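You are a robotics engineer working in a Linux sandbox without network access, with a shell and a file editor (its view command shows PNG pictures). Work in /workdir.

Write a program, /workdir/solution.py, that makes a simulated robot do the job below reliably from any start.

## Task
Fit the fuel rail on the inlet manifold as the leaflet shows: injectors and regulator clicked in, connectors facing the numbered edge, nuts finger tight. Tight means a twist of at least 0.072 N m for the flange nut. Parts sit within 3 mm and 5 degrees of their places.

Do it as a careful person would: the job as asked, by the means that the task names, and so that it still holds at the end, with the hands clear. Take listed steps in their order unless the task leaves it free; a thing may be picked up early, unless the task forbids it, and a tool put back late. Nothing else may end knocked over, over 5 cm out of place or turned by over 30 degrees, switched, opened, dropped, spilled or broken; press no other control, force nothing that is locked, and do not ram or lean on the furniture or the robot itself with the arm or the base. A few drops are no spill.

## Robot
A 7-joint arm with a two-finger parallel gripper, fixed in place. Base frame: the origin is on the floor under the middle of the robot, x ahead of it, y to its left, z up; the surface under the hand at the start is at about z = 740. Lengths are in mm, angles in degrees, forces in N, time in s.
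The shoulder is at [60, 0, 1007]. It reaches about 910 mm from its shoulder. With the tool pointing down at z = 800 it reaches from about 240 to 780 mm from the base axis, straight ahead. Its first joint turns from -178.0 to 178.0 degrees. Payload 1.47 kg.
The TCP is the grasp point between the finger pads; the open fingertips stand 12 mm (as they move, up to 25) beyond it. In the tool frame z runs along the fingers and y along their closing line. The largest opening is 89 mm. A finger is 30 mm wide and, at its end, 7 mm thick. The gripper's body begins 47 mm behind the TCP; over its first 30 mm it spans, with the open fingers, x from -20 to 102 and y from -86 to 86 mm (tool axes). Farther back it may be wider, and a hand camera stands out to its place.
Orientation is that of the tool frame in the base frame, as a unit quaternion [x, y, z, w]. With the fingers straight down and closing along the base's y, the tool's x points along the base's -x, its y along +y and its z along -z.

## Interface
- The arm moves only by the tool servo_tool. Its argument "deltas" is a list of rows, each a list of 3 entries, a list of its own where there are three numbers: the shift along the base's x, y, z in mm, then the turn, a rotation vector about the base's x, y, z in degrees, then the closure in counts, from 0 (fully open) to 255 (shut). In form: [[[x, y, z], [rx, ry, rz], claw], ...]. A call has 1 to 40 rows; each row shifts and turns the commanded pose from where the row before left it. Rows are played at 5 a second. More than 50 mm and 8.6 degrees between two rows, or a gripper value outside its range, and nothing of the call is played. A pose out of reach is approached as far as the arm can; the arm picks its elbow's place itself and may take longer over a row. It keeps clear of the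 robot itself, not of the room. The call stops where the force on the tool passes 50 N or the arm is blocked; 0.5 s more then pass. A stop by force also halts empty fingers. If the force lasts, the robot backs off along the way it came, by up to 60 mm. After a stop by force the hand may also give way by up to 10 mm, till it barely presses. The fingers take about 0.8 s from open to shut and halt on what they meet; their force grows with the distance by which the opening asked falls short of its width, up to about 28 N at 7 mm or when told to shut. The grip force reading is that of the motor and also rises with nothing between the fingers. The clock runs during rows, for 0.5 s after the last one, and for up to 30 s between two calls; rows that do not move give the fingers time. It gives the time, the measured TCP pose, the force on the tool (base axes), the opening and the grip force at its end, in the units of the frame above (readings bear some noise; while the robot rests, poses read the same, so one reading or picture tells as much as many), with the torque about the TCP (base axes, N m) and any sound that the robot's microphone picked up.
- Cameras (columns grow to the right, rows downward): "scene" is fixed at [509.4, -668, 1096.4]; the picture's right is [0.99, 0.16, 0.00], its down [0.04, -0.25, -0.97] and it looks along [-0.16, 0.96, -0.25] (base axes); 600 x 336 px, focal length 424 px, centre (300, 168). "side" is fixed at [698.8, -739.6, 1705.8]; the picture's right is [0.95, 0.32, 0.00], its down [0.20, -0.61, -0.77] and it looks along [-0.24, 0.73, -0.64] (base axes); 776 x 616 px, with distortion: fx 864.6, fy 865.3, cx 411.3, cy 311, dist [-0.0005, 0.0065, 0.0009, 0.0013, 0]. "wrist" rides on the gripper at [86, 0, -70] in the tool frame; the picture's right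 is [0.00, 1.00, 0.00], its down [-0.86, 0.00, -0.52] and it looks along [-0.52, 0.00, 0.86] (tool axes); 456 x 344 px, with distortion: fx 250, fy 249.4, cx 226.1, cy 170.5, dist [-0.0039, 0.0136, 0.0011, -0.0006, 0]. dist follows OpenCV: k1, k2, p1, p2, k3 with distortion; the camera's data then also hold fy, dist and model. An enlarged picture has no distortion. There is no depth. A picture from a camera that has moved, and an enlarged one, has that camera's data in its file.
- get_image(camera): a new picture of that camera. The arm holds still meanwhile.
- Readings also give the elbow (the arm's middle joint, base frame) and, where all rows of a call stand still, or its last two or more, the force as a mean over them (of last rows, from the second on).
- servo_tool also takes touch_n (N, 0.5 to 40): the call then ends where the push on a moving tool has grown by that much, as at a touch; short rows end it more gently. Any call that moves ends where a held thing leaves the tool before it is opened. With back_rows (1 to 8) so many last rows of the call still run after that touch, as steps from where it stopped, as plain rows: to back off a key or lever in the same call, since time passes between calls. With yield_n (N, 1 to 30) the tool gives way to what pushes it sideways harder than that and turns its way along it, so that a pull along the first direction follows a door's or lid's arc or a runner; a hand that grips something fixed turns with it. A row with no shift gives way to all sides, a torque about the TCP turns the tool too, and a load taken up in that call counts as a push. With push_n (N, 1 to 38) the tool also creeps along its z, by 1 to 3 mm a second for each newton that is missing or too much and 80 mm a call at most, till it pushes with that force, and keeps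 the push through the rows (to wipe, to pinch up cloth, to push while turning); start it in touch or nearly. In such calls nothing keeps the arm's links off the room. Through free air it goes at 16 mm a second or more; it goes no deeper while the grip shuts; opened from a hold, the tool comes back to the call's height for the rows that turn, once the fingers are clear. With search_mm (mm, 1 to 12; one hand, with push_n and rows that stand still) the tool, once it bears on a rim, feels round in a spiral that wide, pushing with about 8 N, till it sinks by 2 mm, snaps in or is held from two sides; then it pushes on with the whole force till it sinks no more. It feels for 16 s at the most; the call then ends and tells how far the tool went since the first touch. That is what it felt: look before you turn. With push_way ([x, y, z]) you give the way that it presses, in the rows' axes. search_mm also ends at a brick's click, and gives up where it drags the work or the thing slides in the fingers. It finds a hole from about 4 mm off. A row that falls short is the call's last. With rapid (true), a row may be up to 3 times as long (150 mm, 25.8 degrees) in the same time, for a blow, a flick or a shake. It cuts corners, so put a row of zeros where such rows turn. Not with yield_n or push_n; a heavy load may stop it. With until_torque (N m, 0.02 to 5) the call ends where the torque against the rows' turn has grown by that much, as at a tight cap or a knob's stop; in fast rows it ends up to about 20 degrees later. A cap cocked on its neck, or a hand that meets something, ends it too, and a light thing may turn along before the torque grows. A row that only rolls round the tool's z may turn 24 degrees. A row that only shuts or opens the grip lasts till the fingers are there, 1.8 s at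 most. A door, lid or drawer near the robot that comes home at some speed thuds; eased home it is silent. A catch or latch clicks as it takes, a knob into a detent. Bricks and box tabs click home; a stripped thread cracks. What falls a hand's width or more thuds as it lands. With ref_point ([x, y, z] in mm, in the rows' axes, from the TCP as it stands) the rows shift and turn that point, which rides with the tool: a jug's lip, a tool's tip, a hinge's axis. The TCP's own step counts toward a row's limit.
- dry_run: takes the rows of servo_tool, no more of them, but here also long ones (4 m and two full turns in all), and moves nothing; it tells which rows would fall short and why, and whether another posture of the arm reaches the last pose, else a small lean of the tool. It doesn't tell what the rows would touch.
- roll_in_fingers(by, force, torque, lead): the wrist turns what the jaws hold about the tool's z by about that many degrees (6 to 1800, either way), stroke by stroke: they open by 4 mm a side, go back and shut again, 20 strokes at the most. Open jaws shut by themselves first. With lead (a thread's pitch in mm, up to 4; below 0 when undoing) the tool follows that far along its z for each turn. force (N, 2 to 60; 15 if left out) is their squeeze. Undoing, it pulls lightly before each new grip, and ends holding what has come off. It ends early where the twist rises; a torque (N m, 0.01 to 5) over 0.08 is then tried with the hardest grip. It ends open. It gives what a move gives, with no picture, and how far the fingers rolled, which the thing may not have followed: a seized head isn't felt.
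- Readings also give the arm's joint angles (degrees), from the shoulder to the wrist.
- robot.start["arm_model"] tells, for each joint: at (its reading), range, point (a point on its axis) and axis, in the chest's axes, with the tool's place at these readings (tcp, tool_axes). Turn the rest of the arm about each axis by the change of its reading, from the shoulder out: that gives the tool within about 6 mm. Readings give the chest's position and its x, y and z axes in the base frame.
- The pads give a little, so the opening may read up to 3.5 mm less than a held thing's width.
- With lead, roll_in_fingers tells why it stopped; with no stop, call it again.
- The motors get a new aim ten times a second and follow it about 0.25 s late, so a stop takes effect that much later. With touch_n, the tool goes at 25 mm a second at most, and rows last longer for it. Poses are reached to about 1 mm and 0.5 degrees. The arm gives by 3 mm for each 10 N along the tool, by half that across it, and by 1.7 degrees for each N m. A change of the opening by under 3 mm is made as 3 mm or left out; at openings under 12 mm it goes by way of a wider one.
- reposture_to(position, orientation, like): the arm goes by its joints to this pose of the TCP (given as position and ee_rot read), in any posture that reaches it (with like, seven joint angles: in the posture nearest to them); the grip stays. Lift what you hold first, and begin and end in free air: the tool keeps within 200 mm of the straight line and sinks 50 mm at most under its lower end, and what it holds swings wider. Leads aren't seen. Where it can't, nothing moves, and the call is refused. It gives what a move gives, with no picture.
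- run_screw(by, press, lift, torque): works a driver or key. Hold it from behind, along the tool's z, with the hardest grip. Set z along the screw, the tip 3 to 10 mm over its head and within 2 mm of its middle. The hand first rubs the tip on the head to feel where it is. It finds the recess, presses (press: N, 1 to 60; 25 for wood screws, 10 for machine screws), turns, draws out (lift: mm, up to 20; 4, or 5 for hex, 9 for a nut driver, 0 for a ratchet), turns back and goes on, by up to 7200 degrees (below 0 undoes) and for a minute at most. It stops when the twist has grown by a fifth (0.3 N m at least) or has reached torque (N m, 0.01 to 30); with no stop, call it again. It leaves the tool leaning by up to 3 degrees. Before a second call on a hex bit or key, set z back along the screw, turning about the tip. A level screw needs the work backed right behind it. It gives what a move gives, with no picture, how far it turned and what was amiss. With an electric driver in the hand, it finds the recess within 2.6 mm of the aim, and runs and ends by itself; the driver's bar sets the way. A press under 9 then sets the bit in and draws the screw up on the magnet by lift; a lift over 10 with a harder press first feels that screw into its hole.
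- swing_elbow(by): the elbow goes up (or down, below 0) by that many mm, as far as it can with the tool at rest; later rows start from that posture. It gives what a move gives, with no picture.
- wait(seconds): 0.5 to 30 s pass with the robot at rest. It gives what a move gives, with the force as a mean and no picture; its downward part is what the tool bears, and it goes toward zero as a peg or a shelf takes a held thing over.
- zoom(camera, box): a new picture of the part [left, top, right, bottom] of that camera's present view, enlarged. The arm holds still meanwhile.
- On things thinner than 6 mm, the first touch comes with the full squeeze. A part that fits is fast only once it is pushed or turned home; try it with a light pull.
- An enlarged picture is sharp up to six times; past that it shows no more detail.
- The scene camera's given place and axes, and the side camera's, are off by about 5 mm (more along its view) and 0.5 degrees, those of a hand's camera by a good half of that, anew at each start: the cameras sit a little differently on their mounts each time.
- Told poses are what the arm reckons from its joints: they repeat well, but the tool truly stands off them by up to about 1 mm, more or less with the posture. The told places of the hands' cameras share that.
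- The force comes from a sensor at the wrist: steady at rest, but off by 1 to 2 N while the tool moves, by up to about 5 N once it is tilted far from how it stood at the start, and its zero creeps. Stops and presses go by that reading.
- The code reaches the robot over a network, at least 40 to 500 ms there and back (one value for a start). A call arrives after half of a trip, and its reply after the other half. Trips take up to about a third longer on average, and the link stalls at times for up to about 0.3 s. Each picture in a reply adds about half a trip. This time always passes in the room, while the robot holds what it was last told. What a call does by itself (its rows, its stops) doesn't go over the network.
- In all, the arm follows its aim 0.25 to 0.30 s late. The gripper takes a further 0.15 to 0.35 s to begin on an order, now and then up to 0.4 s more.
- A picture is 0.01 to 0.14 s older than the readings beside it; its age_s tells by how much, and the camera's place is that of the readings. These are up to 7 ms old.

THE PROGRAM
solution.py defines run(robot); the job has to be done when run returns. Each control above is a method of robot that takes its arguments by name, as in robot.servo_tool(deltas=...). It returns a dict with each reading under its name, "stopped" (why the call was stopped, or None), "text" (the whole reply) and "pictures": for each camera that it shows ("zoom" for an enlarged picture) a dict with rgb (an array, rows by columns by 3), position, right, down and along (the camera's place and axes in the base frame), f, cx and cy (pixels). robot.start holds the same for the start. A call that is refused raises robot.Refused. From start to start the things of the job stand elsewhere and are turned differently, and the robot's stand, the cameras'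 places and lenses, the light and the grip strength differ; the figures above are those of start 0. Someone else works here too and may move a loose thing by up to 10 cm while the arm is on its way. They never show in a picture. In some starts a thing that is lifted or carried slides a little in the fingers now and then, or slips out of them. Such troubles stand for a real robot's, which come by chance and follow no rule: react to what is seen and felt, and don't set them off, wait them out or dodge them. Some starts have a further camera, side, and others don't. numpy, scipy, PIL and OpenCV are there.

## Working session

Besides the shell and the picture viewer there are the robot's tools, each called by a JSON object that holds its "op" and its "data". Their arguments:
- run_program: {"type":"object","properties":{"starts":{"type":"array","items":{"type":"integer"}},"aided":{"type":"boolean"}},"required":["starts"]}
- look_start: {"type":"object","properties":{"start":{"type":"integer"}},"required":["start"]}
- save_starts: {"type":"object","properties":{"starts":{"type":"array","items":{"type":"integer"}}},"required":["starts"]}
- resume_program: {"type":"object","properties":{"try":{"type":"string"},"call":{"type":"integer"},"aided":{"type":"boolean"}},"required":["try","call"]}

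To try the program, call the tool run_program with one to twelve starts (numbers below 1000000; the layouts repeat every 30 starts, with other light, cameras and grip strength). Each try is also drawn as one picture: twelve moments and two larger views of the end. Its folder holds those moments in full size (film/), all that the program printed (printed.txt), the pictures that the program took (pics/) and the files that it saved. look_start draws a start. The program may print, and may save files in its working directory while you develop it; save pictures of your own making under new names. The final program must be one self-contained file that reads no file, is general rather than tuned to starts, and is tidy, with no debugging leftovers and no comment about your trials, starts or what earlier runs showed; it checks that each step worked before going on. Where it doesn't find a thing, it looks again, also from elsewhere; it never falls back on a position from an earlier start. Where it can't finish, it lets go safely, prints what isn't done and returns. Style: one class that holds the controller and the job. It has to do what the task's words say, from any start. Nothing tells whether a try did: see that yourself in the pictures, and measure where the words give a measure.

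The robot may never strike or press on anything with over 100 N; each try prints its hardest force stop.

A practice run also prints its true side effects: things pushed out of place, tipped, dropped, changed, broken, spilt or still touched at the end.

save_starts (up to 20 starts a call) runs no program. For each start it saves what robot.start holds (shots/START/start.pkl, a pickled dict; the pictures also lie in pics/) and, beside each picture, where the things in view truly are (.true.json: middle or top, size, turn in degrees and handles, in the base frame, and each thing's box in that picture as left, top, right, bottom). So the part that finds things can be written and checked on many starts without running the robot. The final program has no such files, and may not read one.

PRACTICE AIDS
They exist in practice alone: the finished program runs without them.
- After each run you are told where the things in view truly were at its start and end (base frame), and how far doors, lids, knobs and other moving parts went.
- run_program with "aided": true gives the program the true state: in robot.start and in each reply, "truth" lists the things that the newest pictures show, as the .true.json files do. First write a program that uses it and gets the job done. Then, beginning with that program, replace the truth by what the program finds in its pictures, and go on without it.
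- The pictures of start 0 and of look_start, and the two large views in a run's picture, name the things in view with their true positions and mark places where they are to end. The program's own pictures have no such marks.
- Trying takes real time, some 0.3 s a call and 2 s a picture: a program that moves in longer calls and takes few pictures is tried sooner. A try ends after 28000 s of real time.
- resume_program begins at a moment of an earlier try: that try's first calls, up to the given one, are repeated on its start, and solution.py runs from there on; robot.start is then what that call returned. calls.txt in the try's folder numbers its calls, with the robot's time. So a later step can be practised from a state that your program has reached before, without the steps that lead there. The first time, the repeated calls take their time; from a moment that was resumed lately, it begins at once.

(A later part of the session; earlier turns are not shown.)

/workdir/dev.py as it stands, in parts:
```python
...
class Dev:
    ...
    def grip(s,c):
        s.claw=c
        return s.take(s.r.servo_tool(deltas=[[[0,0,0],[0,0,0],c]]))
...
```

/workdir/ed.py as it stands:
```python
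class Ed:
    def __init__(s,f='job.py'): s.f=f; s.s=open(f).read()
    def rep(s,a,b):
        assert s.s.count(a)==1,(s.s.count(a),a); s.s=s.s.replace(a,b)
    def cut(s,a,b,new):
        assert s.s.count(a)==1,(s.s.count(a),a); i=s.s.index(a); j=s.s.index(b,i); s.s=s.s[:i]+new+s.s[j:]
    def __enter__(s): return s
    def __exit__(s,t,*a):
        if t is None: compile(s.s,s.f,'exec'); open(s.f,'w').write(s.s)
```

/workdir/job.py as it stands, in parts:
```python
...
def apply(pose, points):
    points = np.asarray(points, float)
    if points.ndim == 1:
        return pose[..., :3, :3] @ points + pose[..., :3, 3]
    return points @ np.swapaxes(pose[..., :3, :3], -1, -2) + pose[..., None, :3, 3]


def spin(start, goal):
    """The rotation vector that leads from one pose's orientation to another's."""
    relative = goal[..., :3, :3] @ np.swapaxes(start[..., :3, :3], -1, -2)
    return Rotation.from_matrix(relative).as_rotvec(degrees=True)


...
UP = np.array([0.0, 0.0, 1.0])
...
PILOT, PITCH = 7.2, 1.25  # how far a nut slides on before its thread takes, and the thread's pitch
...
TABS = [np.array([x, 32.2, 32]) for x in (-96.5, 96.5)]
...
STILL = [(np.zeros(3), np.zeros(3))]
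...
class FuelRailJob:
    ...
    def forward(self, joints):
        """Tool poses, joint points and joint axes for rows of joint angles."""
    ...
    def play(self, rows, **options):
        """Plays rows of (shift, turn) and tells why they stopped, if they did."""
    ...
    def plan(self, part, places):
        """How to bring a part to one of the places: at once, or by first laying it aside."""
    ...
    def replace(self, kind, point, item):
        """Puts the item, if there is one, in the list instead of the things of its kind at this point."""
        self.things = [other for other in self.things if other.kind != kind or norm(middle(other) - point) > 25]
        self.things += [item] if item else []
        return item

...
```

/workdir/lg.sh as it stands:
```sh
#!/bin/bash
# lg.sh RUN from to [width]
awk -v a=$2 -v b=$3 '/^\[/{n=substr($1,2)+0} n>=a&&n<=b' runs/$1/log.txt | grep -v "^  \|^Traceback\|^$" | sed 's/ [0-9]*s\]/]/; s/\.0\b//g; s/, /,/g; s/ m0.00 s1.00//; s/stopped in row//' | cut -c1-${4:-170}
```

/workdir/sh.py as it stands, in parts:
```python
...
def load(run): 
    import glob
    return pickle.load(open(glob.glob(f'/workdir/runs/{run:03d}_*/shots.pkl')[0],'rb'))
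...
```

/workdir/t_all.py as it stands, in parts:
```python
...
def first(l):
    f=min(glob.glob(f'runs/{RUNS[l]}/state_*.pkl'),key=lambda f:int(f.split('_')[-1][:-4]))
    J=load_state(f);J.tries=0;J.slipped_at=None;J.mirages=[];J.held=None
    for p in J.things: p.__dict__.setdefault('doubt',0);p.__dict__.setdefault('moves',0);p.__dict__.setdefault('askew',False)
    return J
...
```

```bash
cd /workdir && for d in runs/032*; do echo $d; ls $d | head; done
```

```text
runs/032_start77
calls.txt
film
film.png
log.txt
pics
printed.txt
solution.py
views.pkl
```

```bash
cd /workdir && ./lg.sh 032_start77 160 200 260; python3 - <<'E'
import pickle,numpy as np
from job import *
import job,sys
sys.modules['__main__'].Record=Record
d=pickle.load(open('runs/032_start77/views.pkl','rb'))
for n,c in d['calls']:
    if 176<=n<=192: print(n,c['position'],np.round(c['ee_rot'],2),c['joint angles'],c['finger_gap'],c['stopped'],[ (k[:20],str(c[k])[:200]) for k in c if 'reach' in k or 'short' in k])
E
sed -n 176,190p runs/032_start77/calls.txt | cut -c1-400
```

```text
[165] put_down [0.1,-0.4,-5.5]
[175] examine True rail@[378,-349.6,759] ax[0.14,0.03,-0.99] yaw90.4 T[0.1,1.5,-1.3] y90 t169
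[175]   plan 70.7 True
[180] take rail gap 23.2 w 22 cost 31.3 z [0.14,0.12,-0.98] err [-0.1,0.7,1.1]
[182] the arm fell short
[186]    !  5: the force on the tool passed its limit at  None [] [341.7,-176.2,774.7] F [-0.1,-0.4,-5.4] gap 23.2
[186] The hand is not clear yet: stopped on the way:  5: the force on the tool passed its limit at 50 N (the readings are from after the stop); the commanded pose is now the measured one.
[192] put_down [0.3,0.5,-0.2]
176 [410.2, -187.4, 997.4] [ 0.94 -0.34  0.    0.  ] [-62.8, -17.8, 31.0, 127.4, 9.8, 68.2, 3.0] 36.1 None []
177 [373.6, -336.9, 828.5] [ 0.71 -0.7   0.   -0.09] [-71.6, 11.4, 21.0, 129.1, 10.2, 41.2, 30.8] 36.1 None []
178 [374.1, -336.6, 808.4] [ 0.71 -0.7   0.01 -0.09] [-73.9, 14.3, 23.7, 129.8, 7.4, 37.8, 32.0] 36.1 None []
179 [373.9, -335.8, 787.9] [ 0.71 -0.7   0.   -0.09] [-73.4, 17.2, 23.0, 130.3, 7.2, 34.6, 32.1] 36.1 None []
180 [373.9, -335.9, 788.0] [ 0.71 -0.7   0.   -0.09] [-73.4, 17.2, 23.0, 130.3, 7.2, 34.6, 32.0] 23.2 None []
181 [373.8, -336.1, 829.5] [ 0.71 -0.7   0.   -0.09] [-73.8, 11.4, 23.3, 129.1, 9.4, 41.3, 31.4] 23.2 None []
182 [328.6, -158.9, 835.9] [ 0.6  -0.59  0.36 -0.4 ] [-67.4, -14.0, 4.3, 175.6, 104.4, 60.4, -68.2] 23.2 None [('out of reach, approa', "row 23 (row 23: the arm would meet the robot's body; short by 6.0 mm and 3.0 degrees)")]
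183 [328.9, -159.1, 836.1] [ 0.6  -0.59  0.36 -0.4 ] [-67.4, -14.1, 4.3, 175.6, 104.3, 60.4, -68.2] 23.2 None []
184 [328.9, -159.0, 836.1] [ 0.6  -0.59  0.36 -0.4 ] [-67.4, -14.1, 4.3, 175.6, 104.3, 60.4, -68.2] 23.2 None [('out of reach, approa', "row 1 (row 1: the arm would meet the robot's body; short by 10.0 mm and 0.0 degrees)")]
185 [328.9, -159.0, 836.1] [ 0.6  -0.59  0.36 -0.4 ] [-67.4, -14.1, 4.3, 175.6, 104.3, 60.4, -68.2] 23.2 None [('out of reach, approa', "row 1 (row 1: the arm would meet the robot's body; short by 25.0 mm and 0.0 degrees)")]
186 [341.7, -176.2, 774.7] [ 0.66 -0.55  0.33 -0.39] [-66.9, 9.5, 3.9, 163.0, 102.7, 59.2, -81.5] 23.2 stopped in row 5: the force on the tool passed its limit at 50 N (the readings are from after the stop); the commanded pose is now the measured one []
187 [342.5, -176.9, 775.8] [ 0.66 -0.55  0.33 -0.4 ] [-67.2, 9.9, 3.7, 162.9, 102.6, 60.0, -82.1] 23.2 None []
188 [342.3, -176.2, 805.2] [ 0.66 -0.55  0.33 -0.4 ] [-66.6, 0.8, 3.8, 165.6, 99.7, 59.2, -74.8] 23.2 None []
189 [362.4, -363.9, 834.3] [ 0.7   0.71 -0.09 -0.01] [-62.2, 12.5, 16.1, 125.7, -20.4, 44.4, -122.1] 22.8 None []
190 [362.5, -363.6, 787.5] [ 0.7   0.71 -0.09 -0.01] [-61.1, 18.4, 14.2, 126.7, -24.6, 38.2, -119.0] 23.2 stopped in row 21: the force on the tool changed by as much as was asked; the commanded pose now lies on the row's line, as far along as the tool got []
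191 [362.6, -364.2, 788.0] [ 0.7   0.71 -0.09 -0.01] [-61.1, 18.5, 14.2, 126.6, -24.6, 38.2, -119.0] 35.6 None []
192 [361.9, -364.0, 832.6] [ 0.7   0.71 -0.09 -0.01] [-61.9, 12.7, 15.6, 125.8, -20.1, 44.1, -123.1] 35.6 None []
176 391.3 s servo_tool
177 394.0 s servo_tool
178 395.6 s servo_tool
179 398.1 s servo_tool
180 399.6 s servo_tool
181 401.0 s servo_tool
182 406.4 s servo_tool
183 407.8 s servo_tool
184 408.6 s servo_tool
185 409.9 s servo_tool
186 411.4 s servo_tool
187 412.9 s servo_tool
188 414.3 s servo_tool
189 423.1 s servo_tool
190 427.9 s servo_tool
```

```bash
cd /workdir && cat > t_body.py <<'E'
import pickle,numpy as np,glob,sys,re,collections
from job import *
from t_all import first
J=first(0)
rows=[];bad=[]
for f in sorted(glob.glob('runs/02[4-9]*/views.pkl')+glob.glob('runs/03*/views.pkl')):
    try: d=pickle.load(open(f,'rb'))
    except Exception as e: print(f,e);continue
    J.arm,J.chest=d['arm'],d['chest']
    for n,c in d.get('calls',[]):
        q=np.array(c['joint angles'])
        ks=[k for k in c if 'reach' in k]
        if ks:
            _,p,_=J.forward(q[None]);bad.append((f[5:-10],n,q.round().tolist(),round(norm(p[0,5,:2]-[60,0])),round(p[0,5,2]),c[ks[0]][:110]))
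        elif q[3]>150:
            _,p,_=J.forward(q[None]);rows.append((q[3],norm(p[0,5,:2]-[60,0]),p[0,5,2],q[0],f[5:-10],n))
rows.sort(reverse=True)
print(len(rows))
for r in rows[:25]: print(np.round(r[:4]),r[4:])
for b in bad: print(b)
E
PYTHONPATH=. python3 t_body.py 2>&1 | tail -60
```

```text
Traceback (most recent call last):
  File "/workdir/t_body.py", line 2, in <module>
    from job import *
  File "/workdir/job.py", line 10, in <module>
    import cv2
ModuleNotFoundError: No module named 'cv2'
```

```bash
cd /workdir && echo $PYTHONPATH; which python3; python3 t_body.py 2>&1 | tail -60
```

```text
/bin/python3
('030_start84', 309, [34.0, -16.0, 21.0, 130.0, 6.0, 66.0, 37.0], 318, 1231, 'row 1')
('030_start84', 328, [49.0, 27.0, 3.0, 104.0, -2.0, 49.0, -37.0], 488, 1078, 'row 1')
('030_start84', 362, [7.0, 33.0, -4.0, 100.0, 2.0, 47.0, 2.0], 506, 1050, 'row 1')
('030_start88', 32, [52.0, 20.0, 23.0, 116.0, -29.0, 52.0, 121.0], 442, 1078, 'row 1')
('030_start88', 35, [84.0, 56.0, 10.0, 55.0, -24.0, 74.0, 109.0], 619, 1076, 'row 1')
('030_start88', 55, [52.0, 34.0, 22.0, 102.0, -0.0, 37.0, -51.0], 501, 1049, 'row 1')
('030_start88', 58, [52.0, 43.0, 20.0, 85.0, -2.0, 45.0, -54.0], 555, 1051, 'row 1')
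('030_start88', 90, [94.0, 36.0, -9.0, 93.0, -10.0, 43.0, 59.0], 528, 1063, 'row 1')
('030_start88', 142, [61.0, 25.0, 23.0, 102.0, -12.0, 55.0, 13.0], 487, 1119, 'row 1')
('030_start88', 145, [52.0, 24.0, 21.0, 103.0, -10.0, 55.0, 2.0], 486, 1120, 'row 1')
('030_start88', 149, [54.0, 31.0, 27.0, 105.0, 2.0, 49.0, -102.0], 488, 1060, 'row 1')
('030_start88', 152, [70.0, 43.0, 11.0, 81.0, 8.0, 59.0, -104.0], 566, 1061, 'row 1')
('030_start88', 156, [104.0, 31.0, -8.0, 105.0, -37.0, 46.0, -68.0], 488, 1039, 'row 1')
('030_start88', 172, [80.0, 52.0, -6.0, 62.0, 5.0, 67.0, 8.0], 607, 1085, 'row 1')
('030_start88', 193, [92.0, 35.0, -6.0, 94.0, -12.0, 42.0, 61.0], 526, 1061, 'row 1')
('030_start88', 197, [66.0, 40.0, 18.0, 90.0, 1.0, 42.0, -57.0], 539, 1043, 'row 1')
('030_start88', 200, [66.0, 30.0, 21.0, 109.0, 3.0, 33.0, -53.0], 475, 1042, 'row 1')
('030_start88', 214, [50.0, 15.0, 21.0, 126.0, 13.0, 43.0, -113.0], 401, 1062, 'row 1')
('030_start88', 217, [54.0, 29.0, 20.0, 107.0, 7.0, 49.0, -106.0], 479, 1060, 'row 1')
('030_start88', 221, [88.0, 20.0, 8.0, 120.0, -44.0, 51.0, -53.0], 427, 1049, 'row 1')
('030_start88', 265, [67.0, 72.0, 24.0, 38.0, -7.0, 56.0, -31.0], 643, 1022, 'row 1')
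('030_start88', 298, [61.0, 34.0, 23.0, 100.0, -36.0, 43.0, 73.0], 506, 1057, 'row 1')
('030_start88', 301, [77.0, 42.0, 11.0, 84.0, -26.0, 48.0, 70.0], 556, 1055, 'row 1')
('030_start88', 305, [70.0, 51.0, 10.0, 63.0, -9.0, 66.0, 1.0], 605, 1085, 'row 1')
('030_start88', 328, [69.0, 24.0, 14.0, 103.0, -7.0, 54.0, 10.0], 486, 1118, 'row 1')
('030_start88', 348, [-13.0, 14.0, 21.0, 127.0, -80.0, 50.0, 127.0], 395, 1067, 'row 1')
('030_start88', 351, [8.0, 29.0, 4.0, 104.0, -69.0, 54.0, 120.0], 491, 1059, 'row 1')
('030_start88', 367, [60.0, 31.0, 24.0, 99.0, -15.0, 52.0, 56.0], 505, 1084, 'row 1')
('030_start88', 370, [81.0, 39.0, 6.0, 83.0, -4.0, 58.0, 53.0], 556, 1086, 'row 1')
('030_start88', 389, [6.0, 24.0, 11.0, 107.0, 13.0, 53.0, -110.0], 474, 1092, 'row 1')
('030_start88', 429, [17.0, 56.0, -18.0, 60.0, 16.0, 66.0, -4.0], 613, 1056, 'row 1')
('030_start88', 445, [7.0, 21.0, -22.0, 116.0, 11.0, 46.0, -6.0], 444, 1079, 'row 1')
('030_start88', 451, [8.0, 33.0, -20.0, 100.0, 14.0, 49.0, -4.0], 505, 1058, 'row 1')
('030_start88', 467, [45.0, -22.0, 25.0, 140.0, 10.0, 61.0, 102.0], 287, 1195, 'row 1')
('030_start88', 487, [49.0, 20.0, 20.0, 103.0, -24.0, 64.0, 115.0], 476, 1148, 'row 1')
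('030_start89', 41, [65.0, 23.0, 20.0, 112.0, -28.0, 54.0, 121.0], 458, 1081, 'row 1')
('030_start89', 62, [39.0, 30.0, 21.0, 107.0, 23.0, 54.0, -120.0], 480, 1044, 'row 1')
('030_start89', 88, [93.0, 21.0, -10.0, 114.0, -15.0, 49.0, 112.0], 452, 1076, 'row 1')
('030_start89', 107, [27.0, 34.0, 34.0, 108.0, 14.0, 52.0, -115.0], 478, 1039, 'row 1')
('030_start89', 110, [42.0, 41.0, 21.0, 91.0, 18.0, 59.0, -114.0], 538, 1039, 'row 1')
('030_start89', 171, [42.0, 13.0, 28.0, 125.0, -9.0, 43.0, -88.0], 401, 1085, 'row 1')
('030_start89', 191, [64.0, 23.0, 22.0, 112.0, -29.0, 54.0, 121.0], 458, 1081, 'row 1')
('030_start89', 200, [54.0, 39.0, 18.0, 91.0, -16.0, 53.0, 19.0], 537, 1057, 'row 1')
('030_start89', 212, [63.0, -23.0, 33.0, 168.0, -45.0, 44.0, 129.0], 199, 1051, 'row 1')
('030_start89', 251, [28.0, 12.0, -20.0, 110.0, 5.0, 59.0, -39.0], 444, 1172, 'row 1')
('030_start89', 262, [6.0, 29.0, -17.0, 107.0, 12.0, 46.0, -2.0], 482, 1056, 'row 1')
('030_start89', 311, [19.0, -12.0, 21.0, 148.0, 7.0, 44.0, 40.0], 286, 1112, 'row 1')
('030_start89', 346, [37.0, 19.0, 21.0, 105.0, -24.0, 63.0, 116.0], 470, 1148, 'row 1')
('031_start67', 59, [-47.0, 16.0, 26.0, 146.0, -101.0, 62.0, 109.0], 309, 979, 'row 1')
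('031_start72', 7, [-26.0, -14.0, 28.0, 132.0, 8.0, 61.0, 87.0], 324, 1202, 'row 1')
('031_start72', 40, [-2.0, -16.0, 31.0, 155.0, -8.0, 44.0, 114.0], 258, 1088, 'row 1')
('031_start72', 86, [-46.0, -32.0, -11.0, 142.0, -6.0, 70.0, 11.0], 240, 1236, 'row 1')
('031_start73', 49, [61.0, 90.0, 28.0, 18.0, -12.0, 148.0, -73.0], 643, 930, 'row 2 (row 2: the arm is stretched; short by 7.0 mm and 0.0 degrees)')
('031_start73', 55, [9.0, -42.0, 17.0, 146.0, 24.0, 84.0, -129.0], 207, 1243, 'row 1')
('032_start77', 121, [-51.0, -13.0, -12.0, 174.0, 102.0, 57.0, -68.0], 168, 1005, "row 23 (row 23: the arm would meet the robot's body; short by 9.0 mm and 5.0 degrees)")
('032_start77', 123, [-51.0, -13.0, -12.0, 174.0, 102.0, 57.0, -68.0], 168, 1004, "row 1 (row 1: the arm would meet the robot's body; short by 10.0 mm and 0.0 degrees)")
('032_start77', 174, [-63.0, -18.0, 31.0, 127.0, 10.0, 68.0, 3.0], 322, 1244, 'row 1')
('032_start77', 182, [-67.0, -14.0, 4.0, 176.0, 104.0, 60.0, -68.0], 162, 1003, "row 23 (row 23: the arm would meet the robot's body; short by 6.0 mm and 3.0 degrees)")
('032_start77', 184, [-67.0, -14.0, 4.0, 176.0, 104.0, 60.0, -68.0], 162, 1004, "row 1 (row 1: the arm would meet the robot's body; short by 10.0 mm and 0.0 degrees)")
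('032_start77', 185, [-67.0, -14.0, 4.0, 176.0, 104.0, 60.0, -68.0], 162, 1004, "row 1 (row 1: the arm would meet the robot's body; short by 25.0 mm and 0.0 degrees)")
```

```bash
cd /workdir && python3 t_body.py 2>&1 | grep -v "'row 1')" | head -70 | cut -c1-220; sed -n 32p runs/030_start88/calls.txt;sed -n 35p runs/030_start88/calls.txt
```

```text
251
[ 176.  162. 1004.  -67.] ('032_start77', 183)
[ 174.  168. 1004.  -51.] ('032_start77', 122)
[ 172.  180. 1024.  -24.] ('027_start87', 303)
[ 172.  180. 1024.  -24.] ('027_start87', 304)
[ 171.  180. 1046.  -24.] ('027_start87', 302)
[ 171.  184. 1024.  -23.] ('027_start85', 408)
[ 171.  185. 1025.  -23.] ('027_start85', 409)
[ 170.  179. 1066.  -24.] ('027_start87', 305)
[ 170.  153. 1117.   54.] ('027_start89', 875)
[ 170.  153. 1118.   64.] ('027_start89', 501)
[ 170.  186. 1047.  -23.] ('027_start85', 407)
[ 170.  180. 1066.  -24.] ('027_start87', 301)
[ 170.  155. 1117.   60.] ('027_start89', 498)
[ 170.  155. 1117.   68.] ('027_start89', 879)
[ 170.  155. 1117.   68.] ('027_start89', 877)
[ 170.  184. 1066.  -23.] ('027_start85', 410)
[ 169.  185. 1066.  -23.] ('027_start85', 406)
[ 169.  136. 1148.   88.] ('027_start89', 555)
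[ 169.  137. 1148.   88.] ('027_start89', 557)
[ 168.  195. 1047.   54.] ('030_start89', 211)
[ 168.  172. 1117.   62.] ('027_start89', 740)
[ 167.  200. 1050.   61.] ('027_start89', 209)
[ 167.  204. 1036.   46.] ('027_start81', 94)
[ 167.  174. 1118.   74.] ('027_start89', 744)
[ 167.  174. 1118.   74.] ('027_start89', 742)
('027_start89', 402, [13.0, 63.0, 5.0, 24.0, -5.0, 93.0, 85.0], 622, 1191, 'row 1 (row 1: the arm is stretched; short by 7.0 mm and 0.0 degrees)')
('031_start73', 49, [61.0, 90.0, 28.0, 18.0, -12.0, 148.0, -73.0], 643, 930, 'row 2 (row 2: the arm is stretched; short by 7.0 mm and 0.0 degrees)')
('032_start77', 121, [-51.0, -13.0, -12.0, 174.0, 102.0, 57.0, -68.0], 168, 1005, "row 23 (row 23: the arm would meet the robot's body; short by 9.0 mm and 5.0 degrees)")
('032_start77', 123, [-51.0, -13.0, -12.0, 174.0, 102.0, 57.0, -68.0], 168, 1004, "row 1 (row 1: the arm would meet the robot's body; short by 10.0 mm and 0.0 degrees)")
('032_start77', 182, [-67.0, -14.0, 4.0, 176.0, 104.0, 60.0, -68.0], 162, 1003, "row 23 (row 23: the arm would meet the robot's body; short by 6.0 mm and 3.0 degrees)")
('032_start77', 184, [-67.0, -14.0, 4.0, 176.0, 104.0, 60.0, -68.0], 162, 1004, "row 1 (row 1: the arm would meet the robot's body; short by 10.0 mm and 0.0 degrees)")
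('032_start77', 185, [-67.0, -14.0, 4.0, 176.0, 104.0, 60.0, -68.0], 162, 1004, "row 1 (row 1: the arm would meet the robot's body; short by 25.0 mm and 0.0 degrees)")
32 78.3 s swing_elbow
35 82.9 s swing_elbow
```

```bash
cd /workdir && ./lg.sh 031_start67 40 200 220 | tail -40
```

```text
[41] take rail gap 22.8 w 22 cost 3 z [0.09,0.49,-0.87] err [-0.3,0.1,-0.3]
[47] put_down [0.2,0.4,-8.5]
[56] examine True rail@[366.2,-324.7,763.8] ax[0.57,0.3,0.77] yaw-62.2 T[0.9,-1,0.5] y-62 t38
[56] topple rail residual 55.02026021043986 hover 0
[62] take rail gap 22.8 w 22 cost 24.8 z [-0.01,-0.87,-0.49] err [0.2,0,0.2]
[67] put_down [0,-0.1,-2.2]
[67] no clear way for the hand
[70] no clear way for the hand
[73] The hand is not clear yet: no clear way for the hand.
[77]    !  thud [] [396.7,-313.3,1084.8] F [0,0.1,-0.1] gap 65.9
```

```bash
cd /workdir && cp job.py job_v7.py && cat > e1.py <<'E'
from ed import Ed
with Ed() as e:
    e.rep("(elbow < 178)","(elbow < 173)")
    e.rep('''        """Plays rows of (shift, turn) and tells why they stopped, if they did."""''','''        """Plays rows of (shift, turn) as far as the arm reaches, and tells why they stopped, if they did."""''')
    e.rep('''            if stopped:
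                return stopped
        return None
''','''            if stopped or any('short by' in str(value) for key, value in self.reply.items() if 'out of reach' in key):
                return stopped
        return None
''')
    e.rep("""            print('  ins', np.round((self.tool - goal)[:3, 3], 1), np.round(spin(goal, self.tool), 1), self.reply['contact_force'])
""","")
    e.rep("""        print('  plan', round(plan.cost, 1), plan.aside)
""","")
    e.rep("""        z = self.tool.copy()
        self.play(STILL * 20""","""        self.play(STILL * 20""")
    e.rep("""        print('  press', self.clicked, np.round((self.tool - z)[:3, 3], 1), np.round(spin(z, self.tool), 1), self.reply['contact_force'], self.reply['moment'])
""","")
    e.rep("""        z = self.tool.copy()
        resists""","""        resists""")
    e.rep("""        print('  pull', resists, np.round((self.tool - z)[:3, 3], 1), self.reply['contact_force'])
""","")
    e.rep("""            print('  off', np.round((part.pose - seats[0])[:3, 3], 1), round(error, 1))
""","")
    e.rep("""        print('  rail', round(rail.score, 2), np.round(apply(rail.pose, TABS) - apply(seat, TABS), 1).tolist())
""","")
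    e.rep("""        print('  nut', round(bare, 2), round(nut.score, 2), np.round(nut.pose[:3, 3] - point + PILOT / 2 * UP, 1))
""","")
    e.rep("""            print('  rolled', left, stopped, np.round((self.tool - grip.tool)[:3, 3], 1))
""","")
    e.rep("""        print('  tight', tight, self.gap, self.reply['moment'])
""","")
E
python3 e1.py; grep -n "print(" job.py; grep -n "TILT\|stopped\b" /dev/null; python3 - <<'E'
import pickle,glob
from job import *
ks=set()
for f in glob.glob('runs/03*/views.pkl'):
    d=pickle.load(open(f,'rb'))
    for n,c in d['calls']:
        for k in c: 
            if k not in ks: ks.add(k); print(k,'=>',str(c[k])[:150].replace('\n',' | '))
E
```

```text
1688:                print(f'Trying again: {trouble}.')
1699:                print(f'The hand is not clear yet: {trouble}.')
1710:        print('Not fitted: ' + ', '.join(name for name, *_ in steps) + '.' if steps else 'All parts are fitted.')
stopped => None
text => time: 0.0 | position: [365.4, 53.7, 1134.1] | ee_rot: [0.0, 1.0, 0.0, 0.0] | contact_force: [0.0, 0.0, 0.0] | moment: [0.0, 0.0, 0.0] | finger_gap: 88.8 | gripper
time => 0.0
position => [365.4, 53.7, 1134.1]
ee_rot => [0.0, 1.0, 0.0, 0.0]
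contact_force => [0.0, 0.0, 0.0]
moment => [0.0, 0.0, 0.0]
finger_gap => 88.8
gripper_force => 0.1
joint angles => [80.9, -48.8, -39.0, 115.3, -29.2, 104.3, -135.0]
elbow => [62.1, -195.8, 1231.0]
chest position => [0.0, -0.0, 1006.9]
chest axes => [[1.0, 0.0, 0.0], [0.0, 1.0, 0.0], [0.0, 0.0, 1.0]]
arm_model => {'at': [80.9, -48.78, -38.97, 115.32, -29.22, 104.27, -134.99], 'range': [[-175.0, 175.0], [-116.0, 118.0], [-175.0, 175.0], [-3.0, 181.0], [-175.0, 1
joints allow a turn about the tool's z of => [220.0, -220.0]
mean force => [0.85, -0.02, -0.32]
out of reach, approached as far as the arm can => row 1
stopped in row 5 => the force on the tool changed by as much as was asked; the commanded pose now lies on the row's line, as far along as the tool got
stopped in row 7 => the force on the tool changed by as much as was asked; the commanded pose now lies on the row's line, as far along as the tool got
stopped in row 8 => the force on the tool changed by as much as was asked; the commanded pose now lies on the row's line, as far along as the tool got
stopped in row 9 => the force on the tool changed by as much as was asked; the commanded pose now lies on the row's line, as far along as the tool got
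stopped in row 24 => the force on the tool changed by as much as was asked; the commanded pose now lies on the row's line, as far along as the tool got
stopped in row 21 => the force on the tool changed by as much as was asked; the commanded pose now lies on the row's line, as far along as the tool got
stops so far => 1, the hardest at 50 N
heard => snap
stopped in row 2 => the force on the tool changed by as much as was asked; the commanded pose now lies on the row's line, as far along as the tool got
stopped in row 10 => the force on the tool changed by as much as was asked; the commanded pose now lies on the row's line, as far along as the tool got
stopped in row 25 => the force on the tool changed by as much as was asked; the commanded pose now lies on the row's line, as far along as the tool got
stopped in row 16 => the force on the tool changed by as much as was asked; the commanded pose now lies on the row's line, as far along as the tool got
stopped in row 11 => the force on the tool changed by as much as was asked; the commanded pose now lies on the row's line, as far along as the tool got
fingers rolled => 1020.0
strokes => 7
stopped in row 3 => the torque grew by the amount asked; the commanded pose is now the measured one
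stopped in row 22 => the force on the tool changed by as much as was asked; the commanded pose now lies on the row's line, as far along as the tool got
stopped in row 23 => the force on the tool changed by as much as was asked; the commanded pose now lies on the row's line, as far along as the tool got
stopped in row 13 => the force on the tool changed by as much as was asked; the commanded pose now lies on the row's line, as far along as the tool got
stopped in row 20 => the force on the tool changed by as much as was asked; the commanded pose now lies on the row's line, as far along as the tool got
stopped in row 4 => the force on the tool changed by as much as was asked; the commanded pose now lies on the row's line, as far along as the tool got
stopped in row 19 => the force on the tool changed by as much as was asked; the commanded pose now lies on the row's line, as far along as the tool got
```

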